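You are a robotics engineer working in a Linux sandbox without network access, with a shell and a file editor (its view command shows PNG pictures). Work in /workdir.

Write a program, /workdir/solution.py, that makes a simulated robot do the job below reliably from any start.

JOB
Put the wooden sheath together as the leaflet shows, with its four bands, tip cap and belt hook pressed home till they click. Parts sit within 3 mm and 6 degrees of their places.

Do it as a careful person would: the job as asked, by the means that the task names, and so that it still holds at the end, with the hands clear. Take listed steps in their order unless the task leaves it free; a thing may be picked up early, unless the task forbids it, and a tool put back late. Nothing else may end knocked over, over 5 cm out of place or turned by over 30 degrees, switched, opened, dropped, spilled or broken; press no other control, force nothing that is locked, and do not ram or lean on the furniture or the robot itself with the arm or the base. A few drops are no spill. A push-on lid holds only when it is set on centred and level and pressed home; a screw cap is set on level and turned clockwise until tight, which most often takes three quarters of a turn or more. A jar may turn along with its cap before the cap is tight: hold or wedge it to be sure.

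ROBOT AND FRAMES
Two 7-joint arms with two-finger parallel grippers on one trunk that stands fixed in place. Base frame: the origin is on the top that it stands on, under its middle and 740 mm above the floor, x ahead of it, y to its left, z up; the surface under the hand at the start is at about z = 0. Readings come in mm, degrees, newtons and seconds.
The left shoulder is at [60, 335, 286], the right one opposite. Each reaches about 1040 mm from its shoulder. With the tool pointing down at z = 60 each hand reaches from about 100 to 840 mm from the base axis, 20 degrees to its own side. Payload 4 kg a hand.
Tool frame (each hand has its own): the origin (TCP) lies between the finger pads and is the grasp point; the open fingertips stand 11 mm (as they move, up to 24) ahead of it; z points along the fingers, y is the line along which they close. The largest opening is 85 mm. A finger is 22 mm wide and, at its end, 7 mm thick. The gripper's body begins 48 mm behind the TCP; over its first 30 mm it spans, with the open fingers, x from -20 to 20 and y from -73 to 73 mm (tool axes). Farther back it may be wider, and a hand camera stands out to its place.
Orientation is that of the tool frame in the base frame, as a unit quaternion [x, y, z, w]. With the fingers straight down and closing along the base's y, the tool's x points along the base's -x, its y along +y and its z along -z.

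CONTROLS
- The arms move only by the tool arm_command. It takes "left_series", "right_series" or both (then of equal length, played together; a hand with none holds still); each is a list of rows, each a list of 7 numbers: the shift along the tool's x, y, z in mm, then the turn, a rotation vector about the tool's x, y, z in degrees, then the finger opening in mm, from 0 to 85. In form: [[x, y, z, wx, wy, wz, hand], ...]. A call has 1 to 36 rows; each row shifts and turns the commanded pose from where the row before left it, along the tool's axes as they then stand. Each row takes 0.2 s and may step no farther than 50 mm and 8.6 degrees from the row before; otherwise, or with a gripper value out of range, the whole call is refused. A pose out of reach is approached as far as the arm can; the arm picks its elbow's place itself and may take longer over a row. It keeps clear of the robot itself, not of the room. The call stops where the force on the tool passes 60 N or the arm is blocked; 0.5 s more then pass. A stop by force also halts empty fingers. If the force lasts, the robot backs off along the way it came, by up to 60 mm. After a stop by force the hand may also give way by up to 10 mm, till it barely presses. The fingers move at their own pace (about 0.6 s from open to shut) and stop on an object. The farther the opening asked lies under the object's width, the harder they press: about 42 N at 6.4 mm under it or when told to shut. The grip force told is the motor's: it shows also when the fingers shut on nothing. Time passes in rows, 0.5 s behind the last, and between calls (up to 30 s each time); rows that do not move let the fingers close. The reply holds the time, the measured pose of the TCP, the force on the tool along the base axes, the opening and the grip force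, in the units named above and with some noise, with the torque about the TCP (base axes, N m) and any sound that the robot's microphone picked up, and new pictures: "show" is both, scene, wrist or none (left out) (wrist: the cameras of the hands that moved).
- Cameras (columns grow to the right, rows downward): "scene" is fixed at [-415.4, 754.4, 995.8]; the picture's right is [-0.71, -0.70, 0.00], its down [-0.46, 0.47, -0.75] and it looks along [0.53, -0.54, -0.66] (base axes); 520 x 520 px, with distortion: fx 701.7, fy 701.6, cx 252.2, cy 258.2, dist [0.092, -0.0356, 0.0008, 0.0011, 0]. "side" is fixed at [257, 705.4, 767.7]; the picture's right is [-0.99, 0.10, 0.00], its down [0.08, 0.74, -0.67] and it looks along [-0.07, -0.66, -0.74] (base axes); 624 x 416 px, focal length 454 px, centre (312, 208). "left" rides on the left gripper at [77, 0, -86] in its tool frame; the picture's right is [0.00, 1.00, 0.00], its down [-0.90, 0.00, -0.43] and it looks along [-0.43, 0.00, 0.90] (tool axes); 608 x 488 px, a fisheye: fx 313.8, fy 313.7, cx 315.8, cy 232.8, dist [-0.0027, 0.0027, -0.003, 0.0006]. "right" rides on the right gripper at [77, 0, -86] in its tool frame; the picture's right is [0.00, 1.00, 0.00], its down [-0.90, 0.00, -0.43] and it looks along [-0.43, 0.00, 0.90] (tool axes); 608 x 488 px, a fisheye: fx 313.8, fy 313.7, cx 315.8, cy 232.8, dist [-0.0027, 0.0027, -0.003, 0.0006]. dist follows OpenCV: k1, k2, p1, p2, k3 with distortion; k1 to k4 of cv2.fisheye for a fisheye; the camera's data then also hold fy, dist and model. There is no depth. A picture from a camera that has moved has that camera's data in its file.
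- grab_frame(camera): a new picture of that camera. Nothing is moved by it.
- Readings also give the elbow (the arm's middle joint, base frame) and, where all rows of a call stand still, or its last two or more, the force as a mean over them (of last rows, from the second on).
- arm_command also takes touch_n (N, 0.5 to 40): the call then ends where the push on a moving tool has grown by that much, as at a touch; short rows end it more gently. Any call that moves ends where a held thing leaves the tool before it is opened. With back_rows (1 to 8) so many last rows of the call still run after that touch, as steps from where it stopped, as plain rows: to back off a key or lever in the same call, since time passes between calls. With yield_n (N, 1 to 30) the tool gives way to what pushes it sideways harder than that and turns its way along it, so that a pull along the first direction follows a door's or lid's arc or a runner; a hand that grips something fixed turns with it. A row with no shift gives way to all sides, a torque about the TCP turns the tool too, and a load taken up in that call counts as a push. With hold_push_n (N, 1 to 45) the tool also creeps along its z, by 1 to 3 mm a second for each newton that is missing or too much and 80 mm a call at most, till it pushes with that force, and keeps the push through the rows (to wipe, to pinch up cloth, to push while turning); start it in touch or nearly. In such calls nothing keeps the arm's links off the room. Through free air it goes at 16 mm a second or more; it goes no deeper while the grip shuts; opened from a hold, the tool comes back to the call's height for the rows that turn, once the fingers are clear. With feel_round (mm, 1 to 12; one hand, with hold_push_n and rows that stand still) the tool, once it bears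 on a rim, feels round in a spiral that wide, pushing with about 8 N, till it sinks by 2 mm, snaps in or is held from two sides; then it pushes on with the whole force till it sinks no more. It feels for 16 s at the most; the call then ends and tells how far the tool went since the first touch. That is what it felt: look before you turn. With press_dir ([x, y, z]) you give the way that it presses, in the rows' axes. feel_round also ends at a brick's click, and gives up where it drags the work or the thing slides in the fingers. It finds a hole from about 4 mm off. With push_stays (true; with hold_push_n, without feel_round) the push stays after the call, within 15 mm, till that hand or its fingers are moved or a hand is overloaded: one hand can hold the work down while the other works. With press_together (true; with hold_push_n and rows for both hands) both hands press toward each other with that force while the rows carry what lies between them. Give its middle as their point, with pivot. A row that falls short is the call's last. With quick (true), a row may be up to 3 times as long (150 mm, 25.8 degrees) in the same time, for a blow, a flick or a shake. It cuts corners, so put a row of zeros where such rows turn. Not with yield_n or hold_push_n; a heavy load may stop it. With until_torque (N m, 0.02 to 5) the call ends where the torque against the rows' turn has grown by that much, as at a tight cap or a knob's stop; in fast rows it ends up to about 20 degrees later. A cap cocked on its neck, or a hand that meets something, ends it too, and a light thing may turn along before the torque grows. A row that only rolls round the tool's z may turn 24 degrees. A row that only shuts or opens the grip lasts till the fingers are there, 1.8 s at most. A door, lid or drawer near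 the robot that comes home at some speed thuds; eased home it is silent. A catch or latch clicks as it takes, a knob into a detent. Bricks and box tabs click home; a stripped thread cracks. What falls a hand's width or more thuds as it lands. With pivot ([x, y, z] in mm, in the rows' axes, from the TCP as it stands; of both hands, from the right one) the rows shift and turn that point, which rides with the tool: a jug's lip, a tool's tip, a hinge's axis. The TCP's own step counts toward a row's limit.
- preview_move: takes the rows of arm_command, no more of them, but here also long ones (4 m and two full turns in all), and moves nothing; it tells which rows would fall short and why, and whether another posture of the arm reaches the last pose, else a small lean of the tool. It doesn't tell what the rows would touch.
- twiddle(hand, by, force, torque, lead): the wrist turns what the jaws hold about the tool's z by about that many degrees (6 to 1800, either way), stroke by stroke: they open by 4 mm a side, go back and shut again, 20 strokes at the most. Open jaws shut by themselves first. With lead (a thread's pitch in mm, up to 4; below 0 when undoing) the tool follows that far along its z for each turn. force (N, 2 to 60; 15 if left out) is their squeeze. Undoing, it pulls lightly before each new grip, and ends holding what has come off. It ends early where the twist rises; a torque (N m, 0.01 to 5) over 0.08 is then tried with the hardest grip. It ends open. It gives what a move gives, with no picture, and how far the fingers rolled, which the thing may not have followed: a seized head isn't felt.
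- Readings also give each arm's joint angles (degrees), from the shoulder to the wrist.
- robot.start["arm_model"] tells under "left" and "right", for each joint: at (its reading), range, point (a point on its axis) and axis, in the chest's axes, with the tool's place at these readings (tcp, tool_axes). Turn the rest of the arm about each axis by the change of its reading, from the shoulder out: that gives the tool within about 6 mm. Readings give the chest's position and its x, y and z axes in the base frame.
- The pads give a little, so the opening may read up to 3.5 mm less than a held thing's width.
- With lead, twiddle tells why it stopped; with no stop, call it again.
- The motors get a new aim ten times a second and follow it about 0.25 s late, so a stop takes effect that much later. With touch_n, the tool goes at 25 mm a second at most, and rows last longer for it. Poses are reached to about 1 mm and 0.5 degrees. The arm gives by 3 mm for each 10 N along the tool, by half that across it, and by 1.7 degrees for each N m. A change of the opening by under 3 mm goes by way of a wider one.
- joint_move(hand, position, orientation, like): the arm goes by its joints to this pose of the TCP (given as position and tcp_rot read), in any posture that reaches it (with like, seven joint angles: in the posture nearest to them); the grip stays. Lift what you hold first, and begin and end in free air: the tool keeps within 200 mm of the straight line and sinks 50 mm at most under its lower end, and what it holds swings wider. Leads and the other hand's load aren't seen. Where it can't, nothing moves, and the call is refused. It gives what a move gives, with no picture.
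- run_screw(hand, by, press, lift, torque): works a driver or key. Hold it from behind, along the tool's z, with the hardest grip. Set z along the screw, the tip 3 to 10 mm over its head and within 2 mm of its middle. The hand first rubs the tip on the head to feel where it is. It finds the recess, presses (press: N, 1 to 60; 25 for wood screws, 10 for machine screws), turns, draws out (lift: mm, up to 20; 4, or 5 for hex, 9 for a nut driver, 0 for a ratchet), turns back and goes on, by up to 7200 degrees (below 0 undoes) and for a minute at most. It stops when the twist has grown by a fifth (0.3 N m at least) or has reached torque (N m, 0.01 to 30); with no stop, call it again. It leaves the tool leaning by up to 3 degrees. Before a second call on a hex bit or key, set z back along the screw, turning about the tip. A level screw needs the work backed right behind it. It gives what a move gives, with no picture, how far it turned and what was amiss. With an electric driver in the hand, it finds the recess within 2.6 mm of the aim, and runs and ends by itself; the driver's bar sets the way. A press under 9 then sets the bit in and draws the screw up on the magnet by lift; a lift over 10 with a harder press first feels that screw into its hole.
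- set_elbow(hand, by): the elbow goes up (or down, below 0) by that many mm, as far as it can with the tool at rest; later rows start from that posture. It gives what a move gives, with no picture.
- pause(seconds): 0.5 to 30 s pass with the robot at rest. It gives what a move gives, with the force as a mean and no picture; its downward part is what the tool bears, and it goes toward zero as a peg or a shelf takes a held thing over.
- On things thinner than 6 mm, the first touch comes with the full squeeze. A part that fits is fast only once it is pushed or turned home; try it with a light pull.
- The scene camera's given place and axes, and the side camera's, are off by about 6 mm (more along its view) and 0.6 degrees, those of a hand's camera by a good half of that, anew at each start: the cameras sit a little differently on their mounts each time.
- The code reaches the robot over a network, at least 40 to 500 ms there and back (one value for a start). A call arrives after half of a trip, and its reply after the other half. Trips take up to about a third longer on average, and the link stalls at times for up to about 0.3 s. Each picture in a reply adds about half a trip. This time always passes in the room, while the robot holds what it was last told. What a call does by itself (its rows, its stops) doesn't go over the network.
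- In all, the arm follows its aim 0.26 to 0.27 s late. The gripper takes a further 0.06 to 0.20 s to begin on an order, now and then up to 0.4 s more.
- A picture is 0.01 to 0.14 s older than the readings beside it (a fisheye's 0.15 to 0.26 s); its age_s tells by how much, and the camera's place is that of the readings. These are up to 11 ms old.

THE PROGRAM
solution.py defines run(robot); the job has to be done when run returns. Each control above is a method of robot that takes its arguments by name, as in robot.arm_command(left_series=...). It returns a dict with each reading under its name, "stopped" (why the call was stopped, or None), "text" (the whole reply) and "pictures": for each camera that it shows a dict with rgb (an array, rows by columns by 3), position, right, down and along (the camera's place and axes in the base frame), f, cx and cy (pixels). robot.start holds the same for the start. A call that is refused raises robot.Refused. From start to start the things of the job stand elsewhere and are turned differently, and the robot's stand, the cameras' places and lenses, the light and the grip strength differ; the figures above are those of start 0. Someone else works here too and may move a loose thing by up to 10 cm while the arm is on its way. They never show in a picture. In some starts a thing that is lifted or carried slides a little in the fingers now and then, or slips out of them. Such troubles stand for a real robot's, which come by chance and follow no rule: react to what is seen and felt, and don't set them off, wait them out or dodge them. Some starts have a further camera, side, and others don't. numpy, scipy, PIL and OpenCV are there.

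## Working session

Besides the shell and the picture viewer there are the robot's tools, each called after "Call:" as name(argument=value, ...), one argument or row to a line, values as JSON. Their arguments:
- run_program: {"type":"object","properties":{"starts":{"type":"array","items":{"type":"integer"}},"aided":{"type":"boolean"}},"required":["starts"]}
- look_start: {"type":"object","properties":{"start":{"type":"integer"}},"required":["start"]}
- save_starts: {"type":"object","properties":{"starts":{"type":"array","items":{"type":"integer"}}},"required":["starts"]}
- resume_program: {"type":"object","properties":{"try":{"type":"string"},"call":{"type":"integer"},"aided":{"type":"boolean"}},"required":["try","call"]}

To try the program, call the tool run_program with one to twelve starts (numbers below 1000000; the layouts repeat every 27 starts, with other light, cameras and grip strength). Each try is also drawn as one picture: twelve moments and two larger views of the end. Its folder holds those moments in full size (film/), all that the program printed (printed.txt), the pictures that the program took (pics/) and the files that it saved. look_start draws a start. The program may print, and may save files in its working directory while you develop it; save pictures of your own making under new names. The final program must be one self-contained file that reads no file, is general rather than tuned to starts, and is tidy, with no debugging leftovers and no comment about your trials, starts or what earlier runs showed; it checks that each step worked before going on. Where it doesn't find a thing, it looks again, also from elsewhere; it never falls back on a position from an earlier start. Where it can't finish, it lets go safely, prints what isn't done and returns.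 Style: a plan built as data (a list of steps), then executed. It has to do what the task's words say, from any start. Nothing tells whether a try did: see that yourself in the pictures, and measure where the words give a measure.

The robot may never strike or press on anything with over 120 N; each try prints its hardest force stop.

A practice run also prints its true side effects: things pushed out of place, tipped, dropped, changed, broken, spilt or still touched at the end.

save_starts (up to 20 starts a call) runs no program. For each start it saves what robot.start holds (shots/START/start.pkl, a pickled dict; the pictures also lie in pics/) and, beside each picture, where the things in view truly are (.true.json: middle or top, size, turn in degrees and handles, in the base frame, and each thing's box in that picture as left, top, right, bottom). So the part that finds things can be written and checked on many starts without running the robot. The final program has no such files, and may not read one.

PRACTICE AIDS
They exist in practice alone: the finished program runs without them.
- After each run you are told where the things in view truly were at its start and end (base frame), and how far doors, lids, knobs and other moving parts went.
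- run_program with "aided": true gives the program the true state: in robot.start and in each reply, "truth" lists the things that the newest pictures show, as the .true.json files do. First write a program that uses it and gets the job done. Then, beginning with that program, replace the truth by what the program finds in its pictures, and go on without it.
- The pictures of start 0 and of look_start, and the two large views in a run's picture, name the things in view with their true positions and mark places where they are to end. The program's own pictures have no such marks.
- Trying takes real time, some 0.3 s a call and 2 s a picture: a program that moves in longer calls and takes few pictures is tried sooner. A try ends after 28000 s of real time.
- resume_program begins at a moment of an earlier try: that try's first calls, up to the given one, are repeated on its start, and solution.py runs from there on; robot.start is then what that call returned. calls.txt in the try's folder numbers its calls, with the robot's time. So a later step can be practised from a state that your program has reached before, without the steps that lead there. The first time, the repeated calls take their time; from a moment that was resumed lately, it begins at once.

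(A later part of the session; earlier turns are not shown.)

View /workdir/pics/a.png

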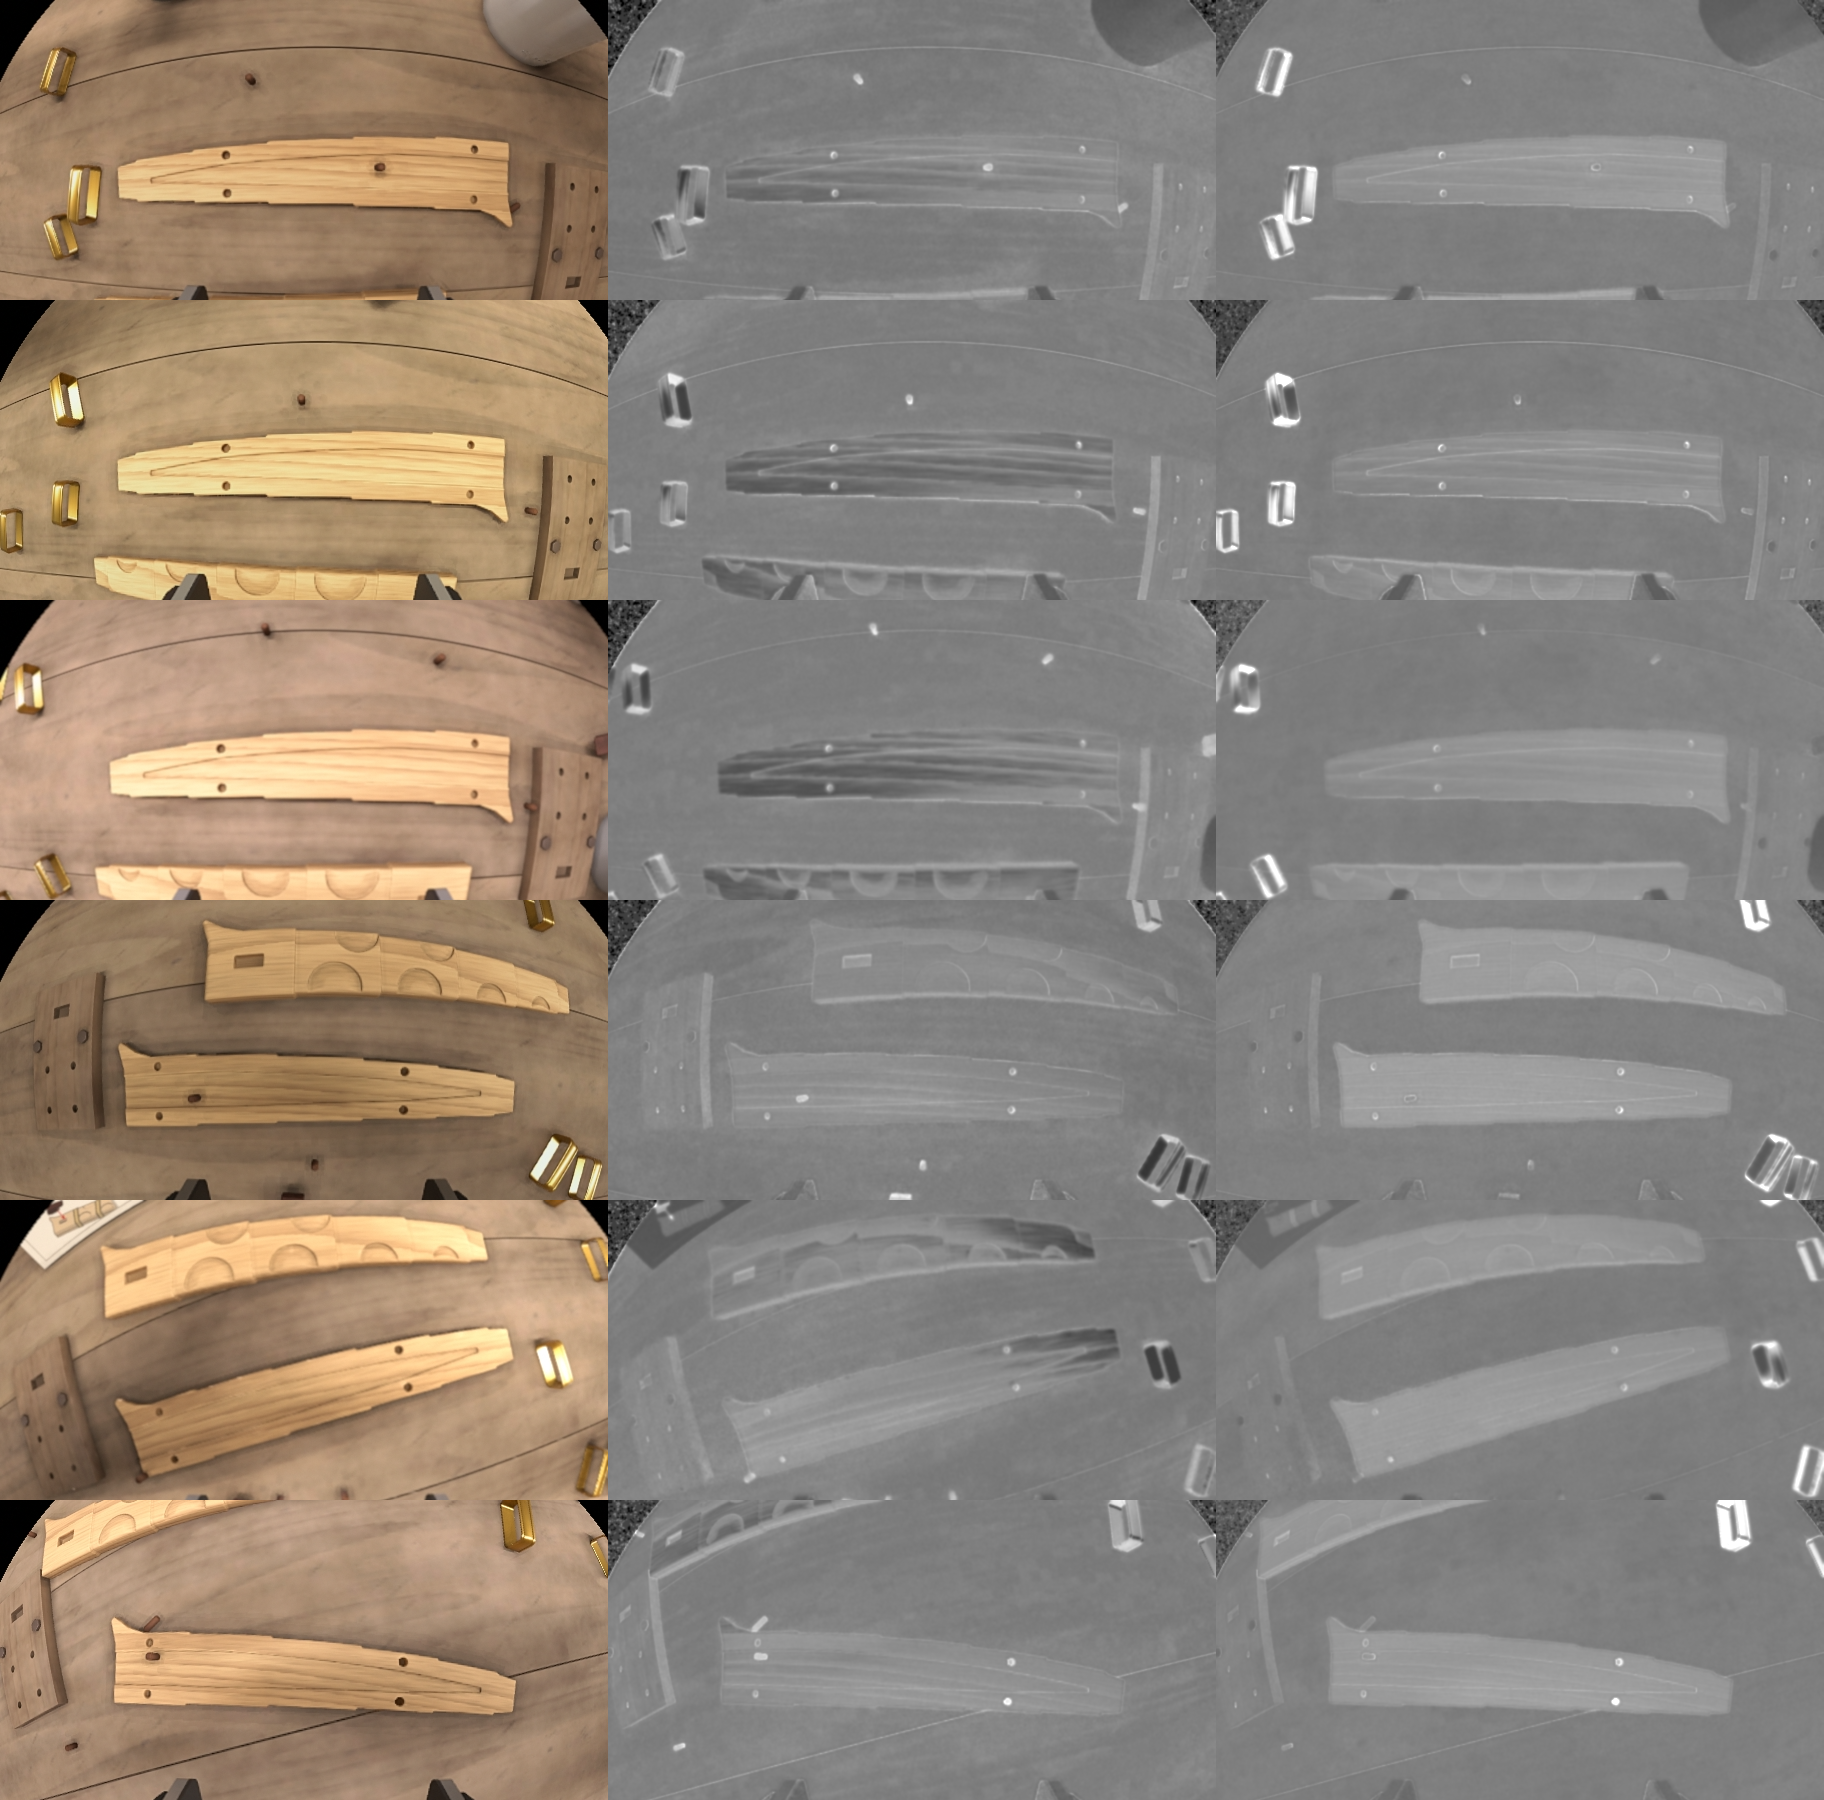

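```bash
cd /workdir && ls && ls src dev && wc -l src/*.py && cat build.sh && cat src/00_head.py src/10_geometry.py src/20_shapes.py
```

```text
build.sh
dev
mont.py
pics
runs
shots
solution.py
src
start0
dev:
ba0.py
ba1.py
base0.py
base1.py
cam0.py
collect.py
ds.py
e1.py
e10.py
e11.py
e12.py
e2.py
e3.py
e4.py
e5.py
e6.py
e7.py
e8.py
e9.py
fit0.py
fit1.py
h0.py
j0.py
k0.py
k1.py
lay.py
lib.py
m1.py
m2.py
mounts.pkl
sheet.py
stub.py
t1.py
t2.py
t3.py
t4.py
w0.py

src:
00_head.py
10_geometry.py
20_shapes.py
30_views.py
50_arms.py
60_bench.py
   19 src/00_head.py
  105 src/10_geometry.py
   19 src/20_shapes.py
  123 src/30_views.py
  295 src/50_arms.py
   88 src/60_bench.py
  649 total
#!/bin/bash
# usage: build.sh [dev tail ...]
cd /workdir
python - "$@" <<'P'
import glob,sys
text='\n\n\n'.join(open(f).read().strip('\n') for f in sorted(glob.glob('src/*.py')))+'\n'
open('dev/lib.py','w').write(text)
open('solution.py','w').write(text+''.join('\n\n'+open(f).read() for f in sys.argv[1:]))
P
python -c "import solution" 
"""Put the banded sheath together: pegs, front, four bands, tip cap and belt hook.

Lengths are in mm, angles in degrees, forces in N; a pose is a 4 x 4 matrix in the base frame.
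The file goes from the bottom up: geometry, the parts' shapes, seeing, the arms, the skills, the plan.
"""
import functools
import itertools
import re
from dataclasses import dataclass, field

import cv2
import numpy as np
from scipy.optimize import least_squares
from scipy.spatial import cKDTree
from scipy.spatial.transform import Rotation


class Trouble(Exception):
    """Something did not go as planned; the step is tried again from a new look."""
# ---------------------------------------------------------------- geometry

UP = np.array([0.0, 0.0, 1.0])
FINGERS_DOWN = np.diag([-1.0, 1.0, -1.0, 1.0])
WRIST_TO_TCP = 309.5
inverse = np.linalg.inv


def norm(v):
    return np.linalg.norm(v, axis=-1)


def unit(v):
    return v / np.maximum(norm(v), 1e-9)[..., None]


def dot(a, b):
    return (a * b).sum(-1)


def wrap(angle):
    return (angle + 180) % 360 - 180


def shift(x=0.0, y=0.0, z=0.0):
    pose = np.eye(4)
    pose[:3, 3] = x, y, z
    return pose


def turn(x=0.0, y=0.0, z=0.0):
    """The turn about the origin that has this rotation vector."""
    pose = np.eye(4)
    pose[:3, :3] = Rotation.from_rotvec([x, y, z], degrees=True).as_matrix()
    return pose


def from_six(six):
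    return shift(*six[:3]) @ turn(*six[3:])


def to_six(pose):
    return np.r_[pose[:3, 3], Rotation.from_matrix(pose[:3, :3]).as_rotvec(degrees=True)]


def placed(pose, points):
    """Points in the frame of a pose, or of each of a stack of poses, as seen from outside."""
    moved = np.asarray(points, float) @ np.swapaxes(pose[..., :3, :3], -1, -2)
    return moved + (pose[:3, 3] if pose.ndim == 2 else pose[..., None, :3, 3])


def heading(pose):
    return np.degrees(np.arctan2(pose[..., 1, 0], pose[..., 0, 0]))


def pointing(yaw, lean):
    """A tool pointing down. At yaw 0 its camera is on the -x side; a lean above 0 puts the camera underneath."""
    return turn(z=yaw) @ turn(y=-lean) @ FINGERS_DOWN


def wrist_of(tools):
    return tools[..., :3, 3] - WRIST_TO_TCP * tools[..., :3, 2]


def to_stance(tool):
    """A tool pose as numbers that blend well: the wrist's x and y, the TCP's z, then yaw, pitch and roll."""
    angles = Rotation.from_matrix((tool @ FINGERS_DOWN)[:3, :3]).as_euler("ZYX", degrees=True)
    return np.r_[wrist_of(tool)[:2], tool[2, 3], angles]


def from_stances(stances):
    tools = np.tile(np.eye(4), (len(stances), 1, 1))
    tools[:, :3, :3] = Rotation.from_euler("ZYX", stances[:, 3:], degrees=True).as_matrix() @ FINGERS_DOWN[:3, :3]
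    tools[:, :3, 3] = stances[:, :3] + WRIST_TO_TCP * tools[:, :3, 2] * (1, 1, 0)
    return tools


def blend(stances, step, swing):
    """Tool poses along the legs between stances, about step mm and at most swing degrees apart."""
    out = []
    for a, b in zip(stances, stances[1:]):
        length = 12 * norm(np.diff(from_stances(np.linspace(a, b, 13))[:, :3, 3], axis=0)).max()
        count = int(np.ceil(max(length / step, np.abs(b[3:] - a[3:]).sum() / swing, 1e-3)))
        out.append(np.linspace(a, b, count + 1)[1:])
    return from_stances(np.vstack(out))


def corners(low, high):
    return np.array(list(itertools.product(*zip(low, high))), float)


def box_skin(low, high, gap):
    """Points on the faces of a box, at most gap apart."""
    axes = [np.linspace(a, b, int(np.ceil((b - a) / gap)) + 1) for a, b in zip(low, high)]
    grid = np.stack(np.meshgrid(*axes), -1).reshape(-1, 3)
    return grid[(np.isclose(grid, low) | np.isclose(grid, high)).any(1)]


def circle(radius, count=12):
    angles = np.linspace(0, 2 * np.pi, count, endpoint=False)
    return radius * np.stack([np.cos(angles), np.sin(angles)], 1)


def prism(outline, bottom, top):
    return np.array([(x, y, z) for x, y in outline for z in (bottom, top)], float)
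# ---------------------------------------------------------------- the shapes of the things
# The sheath's frame: origin in the middle of the mouth's lower edge, x toward the tip, z up.

# The sheath's sections: from x, to x, half width at either end, the front's height at either end.
SECTIONS = [(0, 70, 29, 28.3, 18.5, 18.5), (70, 135, 27, 26.2, 17.3, 17), (135, 200, 25, 23.7, 15.7, 15.2),
            (200, 260, 22.3, 20.8, 13.9, 13.4), (260, 315, 19.5, 17.5, 12.2, 11.6), (315, 335, 16.3, 13.3, 10.2, 8.8)]
SPUR = [[(0, 20), (-7, 41.5), (-4.5, 44), (12, 34.2), (12, 20)], [(12, 20), (12, 34.2), (29, 28.7), (29, 20)]]
BACK_HEIGHT = 11.0
HOLES = [(35, 20.5), (35, -20.5), (232, 14.8), (232, -14.8)]


def half_pieces(height):
    """A half of the sheath as convex pieces; height turns the front's height into this half's."""
    body = [np.array([(x, side * w, z) for x, w, h in ((x0, w0, h0), (x1, w1, h1)) for side in (-1, 1) for z in (0, height(h))], float)
            for x0, x1, w0, w1, h0, h1 in SECTIONS]
    return body + [prism(outline, 0, height(18.5)) for outline in SPUR]


LEAFLET_SOLIDS = [corners((-220, -106 + 19.3 * i, 0), (220, 106, 26.5 * (i + 1))) for i in range(10)]
```

```bash
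cd /workdir && cat src/30_views.py src/60_bench.py
```

```text
# ---------------------------------------------------------------- pictures

class View:
    """A picture and the camera that took it."""

    def __init__(self, picture, hand=None):
        self.rgb, self.hand = picture["rgb"], hand
        self.focal = np.array([picture["f"], picture.get("fy", picture["f"])])
        self.centre = np.array([picture["cx"], picture["cy"]])
        self.fisheye = picture.get("model") == "fisheye"
        self.bends = np.array(picture.get("dist", [0.0]))[:4 if self.fisheye else 2]
        u, _, vt = np.linalg.svd(np.stack([picture["right"], picture["down"], picture["along"]], 1))
        self.told = shift(*picture["position"])
        self.told[:3, :3] = u @ vt
        if hand:
            self.tool, self.opening = hand.tool, hand.width

    @property
    def pose(self):
        return self.told @ self.hand.mount if self.hand else self.told

    @property
    def eye(self):
        return self.pose[:3, 3]

    def stretch(self, t):
        return 1 + t * t * np.polyval(self.bends[::-1], t * t)

    def pixels(self, points):
        pose = self.pose
        local = (points - pose[:3, 3]) @ pose[:3, :3]
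        off = np.maximum(norm(local[..., :2]), 1e-9)
        t = np.arctan2(off, local[..., 2])
        t = np.minimum(t, 1.6) if self.fisheye else np.tan(np.minimum(t, 0.9))
        return local[..., :2] * (t * self.stretch(t) / off)[..., None] * self.focal + self.centre

    def rays(self, pixels):
        flat = (pixels - self.centre) / self.focal
        t = size = np.maximum(norm(flat), 1e-9)
        for _ in range(4):
            t = size / self.stretch(t)
        t = t if self.fisheye else np.arctan(t)
        return np.concatenate([flat * (np.sin(t) / size)[..., None], np.cos(t)[..., None]], -1) @ self.pose[:3, :3].T

    def on_plane(self, pixels, z):
        rays = self.rays(pixels)
        return self.eye + rays * ((z - self.eye[2]) / np.minimum(rays[..., 2], -1e-3))[..., None]

    def shows(self, points):
        """Whether points are in the picture and not behind the hand's own fingers."""
        pixels = self.pixels(points)
        seen = ((pixels > 3) & (pixels < np.array(self.rgb.shape[1::-1]) - 4)).all(-1)
        if self.hand:
            seen &= norm((pixels - self.centre) / self.focal) < 0.97
            to_tool = inverse(self.tool)
            boxes = np.array(finger_boxes(self.opening) + body_boxes(self.opening)[:1])
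            eye, ends = placed(to_tool, self.eye), placed(to_tool, points[seen])
            cuts = (boxes - eye) / (ends - eye + 1e-9)[:, None, None]
            enter, leave = cuts.min(2).max(-1), cuts.max(2).min(-1)
            seen[seen] = ~((enter < leave) & (enter > 0) & (enter < 0.995)).any(1)
        return seen

    def sample(self, image, points):
        """The values of an image of this view at a table of points."""
        return cv2.remap(image, self.pixels(points).astype(np.float32), None, cv2.INTER_LINEAR, borderMode=cv2.BORDER_REPLICATE)


def table_grid(middle, half, cell, z=0.0):
    steps = np.arange(-half, half + cell / 2, cell)
    return np.stack(np.meshgrid(middle[0] + steps, middle[1] + steps, [z], indexing="ij"), -1)[:, :, 0]


def match_grain(views, middle, reach):
    """Pairs of pixels that show the same spot of the table's grain, each with a weight for either direction."""
    cell, half = 0.75, 22
    grid, maps, pairs = table_grid(middle, 190, cell), [], []
    for view in views:
        grain = view.sample(cv2.GaussianBlur(np.log(view.rgb.sum(2, dtype=np.float32) + 10), (0, 0), 0.7), grid)
        coarse = grid[::4, ::4]
        usable = view.shows(coarse) & (norm(coarse - view.eye) ** 2 / view.eye[2] < 450)
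        usable = cv2.erode(usable.astype(np.uint8), np.ones((13, 13), np.uint8))
        maps.append((grain - cv2.GaussianBlur(grain, (0, 0), 5), usable))
    spots = range(half + reach, len(grid) - half - reach, 28)
    for (i, j), x, y in itertools.product(itertools.combinations(range(len(views)), 2), spots, spots):
        patch = maps[i][0][x - half:x + half + 1, y - half:y + half + 1]
        if not (maps[i][1][x // 4, y // 4] and maps[j][1][x // 4, y // 4]) or patch.std() > 0.05:
            continue
        wide = half + reach
        fit = cv2.matchTemplate(maps[j][0][x - wide:x + wide + 1, y - wide:y + wide + 1], patch, cv2.TM_CCOEFF_NORMED)
        a, b = np.unravel_index(fit.argmax(), fit.shape)
        if fit[a, b] < 0.55 or min(a, b) == 0 or max(a, b) == 2 * reach:
            continue
        q = fit[a - 1:a + 2, b - 1:b + 2]
        cross = (q[2, 2] + q[0, 0] - q[0, 2] - q[2, 0]) / 4
        peak = -np.array([[q[2, 1] + q[0, 1] - 2 * q[1, 1], cross], [cross, q[1, 2] + q[1, 0] - 2 * q[1, 1]]])
        sharpness, axes = np.linalg.eigh(peak)
        if sharpness[0] > 0.002:
            off = np.array([a, b]) - reach + np.linalg.solve(peak, [q[2, 1] - q[0, 1], q[1, 2] - q[1, 0]]) / 2
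            pairs.append((i, j, grid[x, y], grid[x, y] + np.r_[off * cell, 0], (axes * np.sqrt(10 * sharpness)).T))
    return pairs


def calibrate(hand, views, middle):
    """Find how a hand's camera sits from views of one spot of the table; gives the number of good matches."""
    six, good = np.zeros(6), 0
    for reach in (15, 6):
        pairs = match_grain(views, middle, reach)
        if len(pairs) < 20:
            break
        first, second, *spots, weights = map(np.array, zip(*pairs))
        which, spots = np.r_[first, second], np.vstack(spots)
        pixels = [view.pixels(spots[which == k]) for k, view in enumerate(views)]

        def misfit(trial):
            hand.mount = from_six(trial)
            for k, view in enumerate(views):
                spots[which == k] = view.on_plane(pixels[k], 0.0)
            apart = spots[:len(pairs), :2] - spots[len(pairs):, :2]
            return np.r_[np.einsum("nij,nj->ni", weights, apart).ravel(), trial * (0.03, 0.03, 0.03, 0.2, 0.2, 0.2)]

        six = least_squares(misfit, six, loss="cauchy", f_scale=0.2, x_scale=[1, 1, 1, 0.3, 0.3, 0.3]).x
        good = int((norm(misfit(six)[:-6].reshape(-1, 2)) < 0.3).sum())
    return good
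# ---------------------------------------------------------------- the bench: what is where, and getting there

CAMERA_AT = np.array([77.0, 0.0, -86.0])                # in the tool's frame
GAZE = np.array([-np.sin(0.27), 0.0, np.cos(0.27)])     # the middle of what the fingers leave free
YAWS = np.arange(-180, 180, 15.0)


class Bench:
    """The robot at its table."""

    def __init__(self, robot):
        self.rig = Rig(robot)
        self.hands = self.rig.hands
        self.active = self.hands[0]
        self.things, self.fixed, self.views = [], [], []
        self.wall, self.parks, self.parked_arms = None, {}, {}

    def room(self, without=(), extra=()):
        lifted = [hand.load for hand in self.hands]
        solids = [solid for thing in self.things if thing not in without and thing not in lifted for solid in thing.solids()]
        return Room(self.fixed + solids + list(extra), self.wall)

    def note_leaflet(self, pose):
        """The leaflet stands before the wall, which runs along the table; the hands wait clear of both."""
        self.fixed += [placed(pose, solid) for solid in LEAFLET_SOLIDS]
        normal = turn(z=90 * round(heading(pose) / 90))[:3, 1]
        self.wall = normal, max((self.fixed[0] @ normal).max(), 410.0)
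        room = self.room()
        for hand in self.hands:
            wrists = [(490, 420, 0), (450, 540, 0), (470, 150, -60), (460, 110, -60), (440, 60, -60)]
            tools = np.array([shift(x, y * hand.side, 655) @ pointing(180, lean) @ shift(z=WRIST_TO_TCP) for x, y, lean in wrists])
            free = room.in_reach(hand.side, tools) & (room.hand_gaps(tools, WIDE_OPEN, WIDE_OPEN)[2] > 0)
            self.parks[hand] = tools[free.argmax()]
            self.parked_arms[hand] = Arm(hand.side, self.parks[hand], WIDE_OPEN)

    def travel(self, hand, goal, without=()):
        """Bring a hand to a tool pose through free air; tells whether there was a way."""
        room = self.room(without)
        load = placed(inverse(hand.tool) @ hand.load.pose, hand.load.skin()) if hand.load else None
        ways = free_ways(room, hand.other.as_obstacle(), hand.side, hand.tool, goal, hand.opening, load)
        for way in itertools.islice(ways, 0, 18, 3):
            if hand.can_follow(way):
                return hand.follow(way, room)
        return False

    def park(self, hand):
        if norm(hand.tool[:3, 3] - self.parks[hand][:3, 3]) < 20 or self.travel(hand, self.parks[hand]):
            return
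        if not (self.travel(hand.other, self.parks[hand.other]) and self.travel(hand, self.parks[hand])):
            raise Trouble(f"the {hand.name} hand found no way to its waiting place")

    def go(self, hand, goal):
        """Travel with the other hand out of the way, unless it is at work too."""
        if not hand.other.load:
            self.park(hand.other)
        self.active = hand
        return self.travel(hand, goal)

    def other_arm(self, hand):
        return hand.other.as_obstacle() if hand.other.load else self.parked_arms[hand.other]

    def look(self, target, distance, lean=-15.0, yaw=None, hands=None, headroom=40.0):
        """Take a picture of a point from about this distance, lean and yaw; None if no hand gets there."""
        room, options = self.room(), []
        stances = np.array(list(itertools.product(YAWS, (-45, -30, -15, 0, 15, 30))), float)
        tools = np.array([shift(*target) @ pointing(*stance) for stance in stances]) @ shift(*-(CAMERA_AT + distance * GAZE))
        sight = link_line(placed(tools, CAMERA_AT[None])[:, 0], target + (0, 0, 45), 20)
        for hand in hands or [hand for hand in self.hands if not hand.load]:
            cost = np.abs(stances[:, 1] - lean) / 15 + strain(hand.side, tools) + 1.2 * (hand is not self.active)
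            if yaw is None:
                cost += np.abs(wrap(stances[:, 0] - to_stance(hand.tool)[3])) / 150
            else:
                cost += np.abs(wrap(2 * (stances[:, 0] - yaw[0])) / 2 if yaw[1] else wrap(stances[:, 0] - yaw[0])) / 20
            good = np.flatnonzero(room.in_reach(hand.side, tools) & (room.gap(sight) > 0))
            options += [(cost[i], hand.side, i) for i in good]
        failures = 0
        for _, side, i in sorted(options):
            hand = self.hands[side < 0]
            _, fingers, body = room.hand_gaps(tools[i], WIDE_OPEN, WIDE_OPEN)
            if min(fingers, body) < 20 or tools[i, 2, 3] < headroom + 20 or self.other_arm(hand).gap(side, tools[i], WIDE_OPEN) < 35:
                continue
            if self.go(hand, tools[i]):
                self.views.append(hand.picture())
                return self.views[-1]
            failures += 1
            if failures > 4:
                break
        return None
```

```bash
cd /workdir && cat src/50_arms.py
```

```text
# ---------------------------------------------------------------- the arms and the room they have

UPPER_ARM, FOREARM, LINK_RADIUS = 421.0, 314.0, 55.0
SPAN = 256.0, 718.0         # how near to the shoulder and how far from it the wrist can be
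TWIST_LIMIT = 152.0         # of the two rolling wrist joints together
WIDE_OPEN = 85.0


def tips_ahead(opening):
    """How far the fingertips stand ahead of the TCP."""
    return np.sqrt(3600 - (opening / 2 - 5) ** 2) - 35.9


def grip_pose(point, yaw, lean, width, across=0.0):
    """The tool pose that brings the fingertips' edge, at across mm along the tool's x, to a point."""
    return shift(*point) @ pointing(yaw, lean) @ shift(-across, 0, -tips_ahead(width))


def finger_boxes(opening):
    tip, half = tips_ahead(opening), opening / 2
    one = [((-11, half, tip - 38), (11, half + 7, tip)),
           ((-11, half, tip - 44), (11, half + 13, tip - 6)),
           ((-15, half - 2, tip - 55), (15, half + 31, tip - 40))]
    return one + [((a[0], -b[1], a[2]), (b[0], -a[1], b[2])) for a, b in one]


def body_boxes(opening):
    half = 62 + 11 * opening / WIDE_OPEN
    return [((-20, -half, -95), (20, half, -48)), ((-56, -20, -122), (-30, 20, -84)),
            ((37, -14, -130), (98, 14, -84)), ((30, -47, -170), (81, 47, -142)),
            ((-37, -37, -240), (37, 37, -100)), ((-48, -48, -355), (48, 48, -240))]


@functools.lru_cache(None)
def hand_skin(opening, closing_to):
    """Points on the fingers, all the way as they close, and points on the rest of the hand."""
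    sweep = np.linspace(opening, closing_to, int(np.ceil(abs(opening - closing_to) / 24)) + 1)
    fingers = np.vstack([box_skin(*box, 7.5) for width in sweep for box in finger_boxes(width)])
    fingers = fingers[np.unique((fingers / 3).round(), axis=0, return_index=True)[1]]
    body = np.vstack([box_skin(*box, 20 if box[0][2] > -150 else 40) for box in body_boxes(opening)])
    return fingers, body


def shoulder_of(side):
    return np.array([60.0, 335.0 * side, 286.0])


def elbow_of(side, tools, swivel):
    """Where the elbow is when it is swung outward by swivel degrees from its highest place."""
    line = wrist_of(tools) - shoulder_of(side)
    span, way = norm(line)[..., None], unit(line)
    level = unit(np.cross(UP, way))
    out = np.cross(way, level) * np.cos(np.radians(swivel)) + side * level * np.sin(np.radians(swivel))
    along = (UPPER_ARM ** 2 - FOREARM ** 2 + span ** 2) / (2 * span)
    return shoulder_of(side) + way * along + out * np.sqrt(np.maximum(UPPER_ARM ** 2 - along ** 2, 0))


def posture(side, tools):
    """The wrist's distance from the shoulder, its bend and its twist."""
    wrist, ahead = wrist_of(tools), tools[..., :3, 2]
    forearm = unit(wrist - elbow_of(side, tools, 0))
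    level = unit(np.cross(UP, wrist - shoulder_of(side)))
    carried = level - (dot(level, ahead) / (1 + dot(forearm, ahead)))[..., None] * (forearm + ahead)
    twist = np.arctan2(dot(carried, tools[..., :3, 0]), -dot(carried, tools[..., :3, 1]))
    bend = np.arccos(np.clip(dot(forearm, ahead), -1, 1))
    return norm(wrist - shoulder_of(side)), np.degrees(bend), np.degrees(twist)


def upper_arm_rise(side, tools):
    """The upper arm's angle above the level; near 90 the shoulder's joints line up and the elbow swings about."""
    line, upper = wrist_of(tools) - shoulder_of(side), elbow_of(side, tools, 0) - shoulder_of(side)
    return np.degrees(np.arctan2(upper[..., 2], dot(upper[..., :2], unit(line[..., :2]))))


def strain(side, tools):
    """Near 0 where the arm is at ease, growing toward its limits."""
    span, bend, twist = posture(side, tools)
    return (np.maximum(0, SPAN[0] + 40 - span) / 40 + np.maximum(0, span - SPAN[1] + 40) / 40
            + np.maximum(0, 20 - bend) / 20 + (twist / TWIST_LIMIT) ** 4)


def own_stand():
    """The post in the robot's middle and the two arms' columns."""
    solids = [prism(circle(50), 0, 55), corners((-90, -36, 0), (72, 36, 135)), prism(circle(30) - (30, 0), 0, 900)]
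    return solids + [prism(circle(58) + (60, 332 * side), 0, 360) for side in (1, -1)]


class Room:
    """The heights of all that stands on the table, and the wall behind it."""

    CORNER, SIZE, MARGINS = np.array([-250.0, -750.0]), 1500, (1.5, 8.0)

    def __init__(self, solids, wall):
        self.wall_normal, self.wall_distance = wall
        self.heights = np.zeros((2, self.SIZE, self.SIZE), np.float32)
        for solid in sorted(solids + own_stand(), key=lambda s: s[:, 2].max()):
            for heights, margin in zip(self.heights, self.MARGINS):
                grown = (solid[:, None, :2] + circle(margin, 8)).reshape(-1, 2) - self.CORNER
                outline = cv2.convexHull((grown[:, ::-1] * 8).round().astype(np.int32))
                cv2.fillConvexPoly(heights, outline, float(solid[:, 2].max()), shift=3)

    def gap(self, points, wide=True):
        """How far each set of points stays above everything."""
        cells = np.clip(points[..., :2] - self.CORNER + 0.5, 0, self.SIZE - 1).astype(np.int32)
        return (points[..., 2] - self.heights[int(wide)][cells[..., 0], cells[..., 1]]).min(-1)

    def wall_gap(self, points):
        return self.wall_distance - points @ self.wall_normal

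    def in_reach(self, side, tools):
        span, bend, twist = posture(side, tools)
        return ((span > SPAN[0]) & (span < SPAN[1]) & (bend < 108) & (np.abs(twist) < TWIST_LIMIT)
                & (upper_arm_rise(side, tools) < 78) & (self.wall_gap(elbow_of(side, tools, 22)) > LINK_RADIUS))

    def hand_gaps(self, tools, opening, closing_to):
        """The fingers' height above things with the narrow and the wide margin, and the body's."""
        fingers, body = (placed(tools, skin) for skin in hand_skin(round(opening), round(closing_to)))
        free = np.minimum(self.wall_gap(body).min(-1), self.wall_gap(fingers).min(-1)) > 15
        return self.gap(fingers, wide=False), self.gap(fingers), np.where(free, self.gap(body), -1.0)


def link_line(a, b, count=8):
    return a[..., None, :] + (b - a)[..., None, :] * np.linspace(0, 1, count)[:, None]


class Arm:
    """Another arm as an obstacle."""

    def __init__(self, side, tool, opening, elbow=None):
        elbow = elbow_of(side, tool, 15) if elbow is None else elbow
        self.hand = cKDTree(placed(tool, np.vstack(hand_skin(round(opening), round(opening)))))
        self.links = cKDTree(np.vstack([link_line(shoulder_of(side), elbow, 16), link_line(elbow, wrist_of(tool), 12)]))

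    def gap(self, side, tools, opening):
        """How near an arm with these tool poses comes to this one."""
        def nearest(tree, points):
            return np.minimum(tree.query(points, distance_upper_bound=160)[0].min(-1), 160)

        fingers, body = hand_skin(round(opening), round(opening))
        skin = placed(tools, np.vstack([fingers[::6], body[::2]]))
        forearm = link_line(elbow_of(side, tools, 15), wrist_of(tools))
        return np.min([nearest(self.hand, skin), nearest(self.links, skin) - LINK_RADIUS,
                       nearest(self.hand, forearm) - LINK_RADIUS, nearest(self.links, forearm) - 2 * LINK_RADIUS], 0)


def sketch_ways(side, start, goal):
    """Ways from one tool pose to another, as stances: up, across and down. The lowest and straightest come first."""
    first, last = to_stance(start), to_stance(goal)
    short = wrap(last[3] - first[3])
    chance = np.random.default_rng(0)
    detours = [None, (400, 60 * side, 0.5), (420, 260 * side, 0.5), (540, 0, 0.5), (330, -100 * side, 0.5)]
    detours += [(chance.uniform(200, 600), side * chance.uniform(-200, 450), chance.uniform()) for _ in range(25)]
    for detour in detours:
        for level, swing in itertools.product((0, 75, 110, 160, 230, 310, 380), (short, short - 360 * np.sign(short))):
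            end = np.r_[last[:3], first[3] + swing, last[4:]]
            across = [np.r_[s[:2], max(s[2], level), s[3:]] for s in (first, end)]
            if detour:
                part_way = across[0] + (across[1] - across[0]) * detour[2]
                across.insert(1, np.r_[detour[:2], part_way[2:4], 0, 0])
            if level == 0 or level > min(first[2], last[2]):
                yield [first, *across, end]


def free_ways(room, other, side, start, goal, opening, load=None, headroom=18.0):
    """Those of the ways on which the arm stays in its range and clear of everything."""
    arm_gap = min(other.gap(side, np.array([start, goal]), opening).min() - 4, 25)
    for way in sketch_ways(side, start, goal):
        whole = np.vstack([[start], blend(way, 25, 8)])
        span, bend, twist = posture(side, whole)
        elbow_gap, rise = room.wall_gap(elbow_of(side, whole, 22)), upper_arm_rise(side, whole)
        limits = [(np.abs(twist), TWIST_LIMIT + 8), (-span, 4 - SPAN[0]), (span, SPAN[1] + 4), (bend, 112),
                  (-elbow_gap, -LINK_RADIUS), (rise, 83)]
        if np.abs(np.diff(twist)).max() > 90 or any(value.max() > max(limit, value[0] + 3) for value, limit in limits):
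            continue
        high = blend([way[1], *way[1:-1]], 14, 5)
        _, fingers, body = room.hand_gaps(high, opening, opening)
        if fingers.min() < headroom or body.min() < headroom / 2:
            continue
        if load is not None and room.gap(placed(high, load)).min() < headroom / 2:
            continue
        if other.gap(side, whole, opening).min() > arm_gap:
            yield way


# ---------------------------------------------------------------- driving the robot

class Hand:
    """One hand: its readings, its moves and its pictures."""

    def __init__(self, rig, name, side):
        self.rig, self.name, self.side = rig, name, side
        self.opening = WIDE_OPEN
        self.mount = np.eye(4)      # how the camera sits differently from what it says
        self.load = None            # the thing in the fingers

    def reading(self, what):
        return np.array(self.rig.reply[f"{self.name}_{what}"], float)

    @property
    def tool(self):
        pose = shift(*self.reading("position"))
        pose[:3, :3] = Rotation.from_quat(self.reading("tcp_rot")).as_matrix()
        return pose

    @property
    def width(self):
        return float(self.reading("gripper_width"))

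    @property
    def other(self):
        return next(hand for hand in self.rig.hands if hand is not self)

    def as_obstacle(self):
        return Arm(self.side, self.tool, self.width, self.reading("elbow"))

    def rows(self, tools):
        steps = inverse(np.vstack([[self.tool], tools[:-1]])) @ tools
        return [[*map(float, to_six(step)), float(self.opening)] for step in steps]

    def line_to(self, goal, step=25.0):
        first, last = to_stance(self.tool), to_stance(goal)
        last[3] = first[3] + wrap(last[3] - first[3])
        return blend([first, last], step, 6)

    def move(self, goal, step=25.0, **how):
        """Go straight to a tool pose; tells whether the move was stopped."""
        return self.rig.play({self: self.line_to(goal, step)}, **how)

    def rise(self, by, step=25.0, **how):
        return self.move(shift(z=by) @ self.tool, step, **how)

    def settle(self, goal, within=0.3, step=25.0):
        """Go to a tool pose and take out what is left of the error."""
        for attempt in range(5):
            if self.move(goal, step, still=1):
                raise Trouble(f"the {self.name} hand was stopped")
            error = to_six(inverse(self.tool) @ goal)
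            if norm(error[:3]) < within + 0.05 * attempt and norm(error[3:]) < within:
                return
        if norm(error[:3]) > 2.5:
            raise Trouble(f"the {self.name} hand fell short of its aim")

    def grip(self, opening):
        self.opening = opening
        self.rig.play({self: self.tool[None]}, still=3)

    def can_follow(self, way):
        tools = blend(way, 60, 20)
        tools = tools[np.unique(np.linspace(0, len(tools) - 1, 36).round().astype(int))]
        return "fall short" not in self.rig.robot.preview_move(**{f"{self.name}_series": self.rows(tools)})["text"]

    def follow(self, way, room):
        """Drive along a way, in legs between which the elbow is kept up and off the wall; tells if it arrived."""
        tools = blend(way, 28 if self.load else 45, 8)
        leg = 6 if room.wall_gap(shoulder_of(self.side)) < 250 else 14
        for i in range(0, len(tools), leg):
            if self.rig.play({self: tools[i:i + leg]}, still=int(i + leg >= len(tools))):
                raise Trouble(f"the {self.name} arm was stopped on its way")
            self.tuck_elbow(room)
            if norm(self.tool[:3, 3] - tools[i:i + leg][-1, :3, 3]) > 8:
                return False
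        return True

    def tuck_elbow(self, room):
        elbow = self.reading("elbow")
        below = elbow_of(self.side, self.tool, 0)[2] - elbow[2]
        if below > (10 if room.wall_gap(elbow) < LINK_RADIUS + 70 else 40):
            self.rig.take(self.rig.robot.set_elbow(hand=self.name, by=float(below)))

    def picture(self):
        return View(self.rig.robot.grab_frame(camera=self.name)["pictures"][self.name], self)


class Rig:
    """The robot: both hands, its newest readings and what it has heard."""

    def __init__(self, robot):
        self.robot, self.reply, self.heard = robot, robot.start, []
        self.hands = Hand(self, "left", 1), Hand(self, "right", -1)

    def take(self, reply):
        self.reply = reply
        for line in re.findall(r"heard:(.*)", reply["text"]):
            self.heard += re.findall(r"[a-z]+", line)
        return reply["stopped"]

    def play(self, ways, still=0, **how):
        """Move hands through tool poses, together; tells why they were stopped, if they were."""
        series = {f"{hand.name}_series": hand.rows(tools) + [[0.0] * 6 + [float(hand.opening)]] * still
                  for hand, tools in ways.items()}
        for i in range(0, max(map(len, series.values())), 36):
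            stopped = self.take(self.robot.arm_command(**{k: rows[i:i + 36] for k, rows in series.items()}, **how))
            if stopped:
                return stopped
        return None
```

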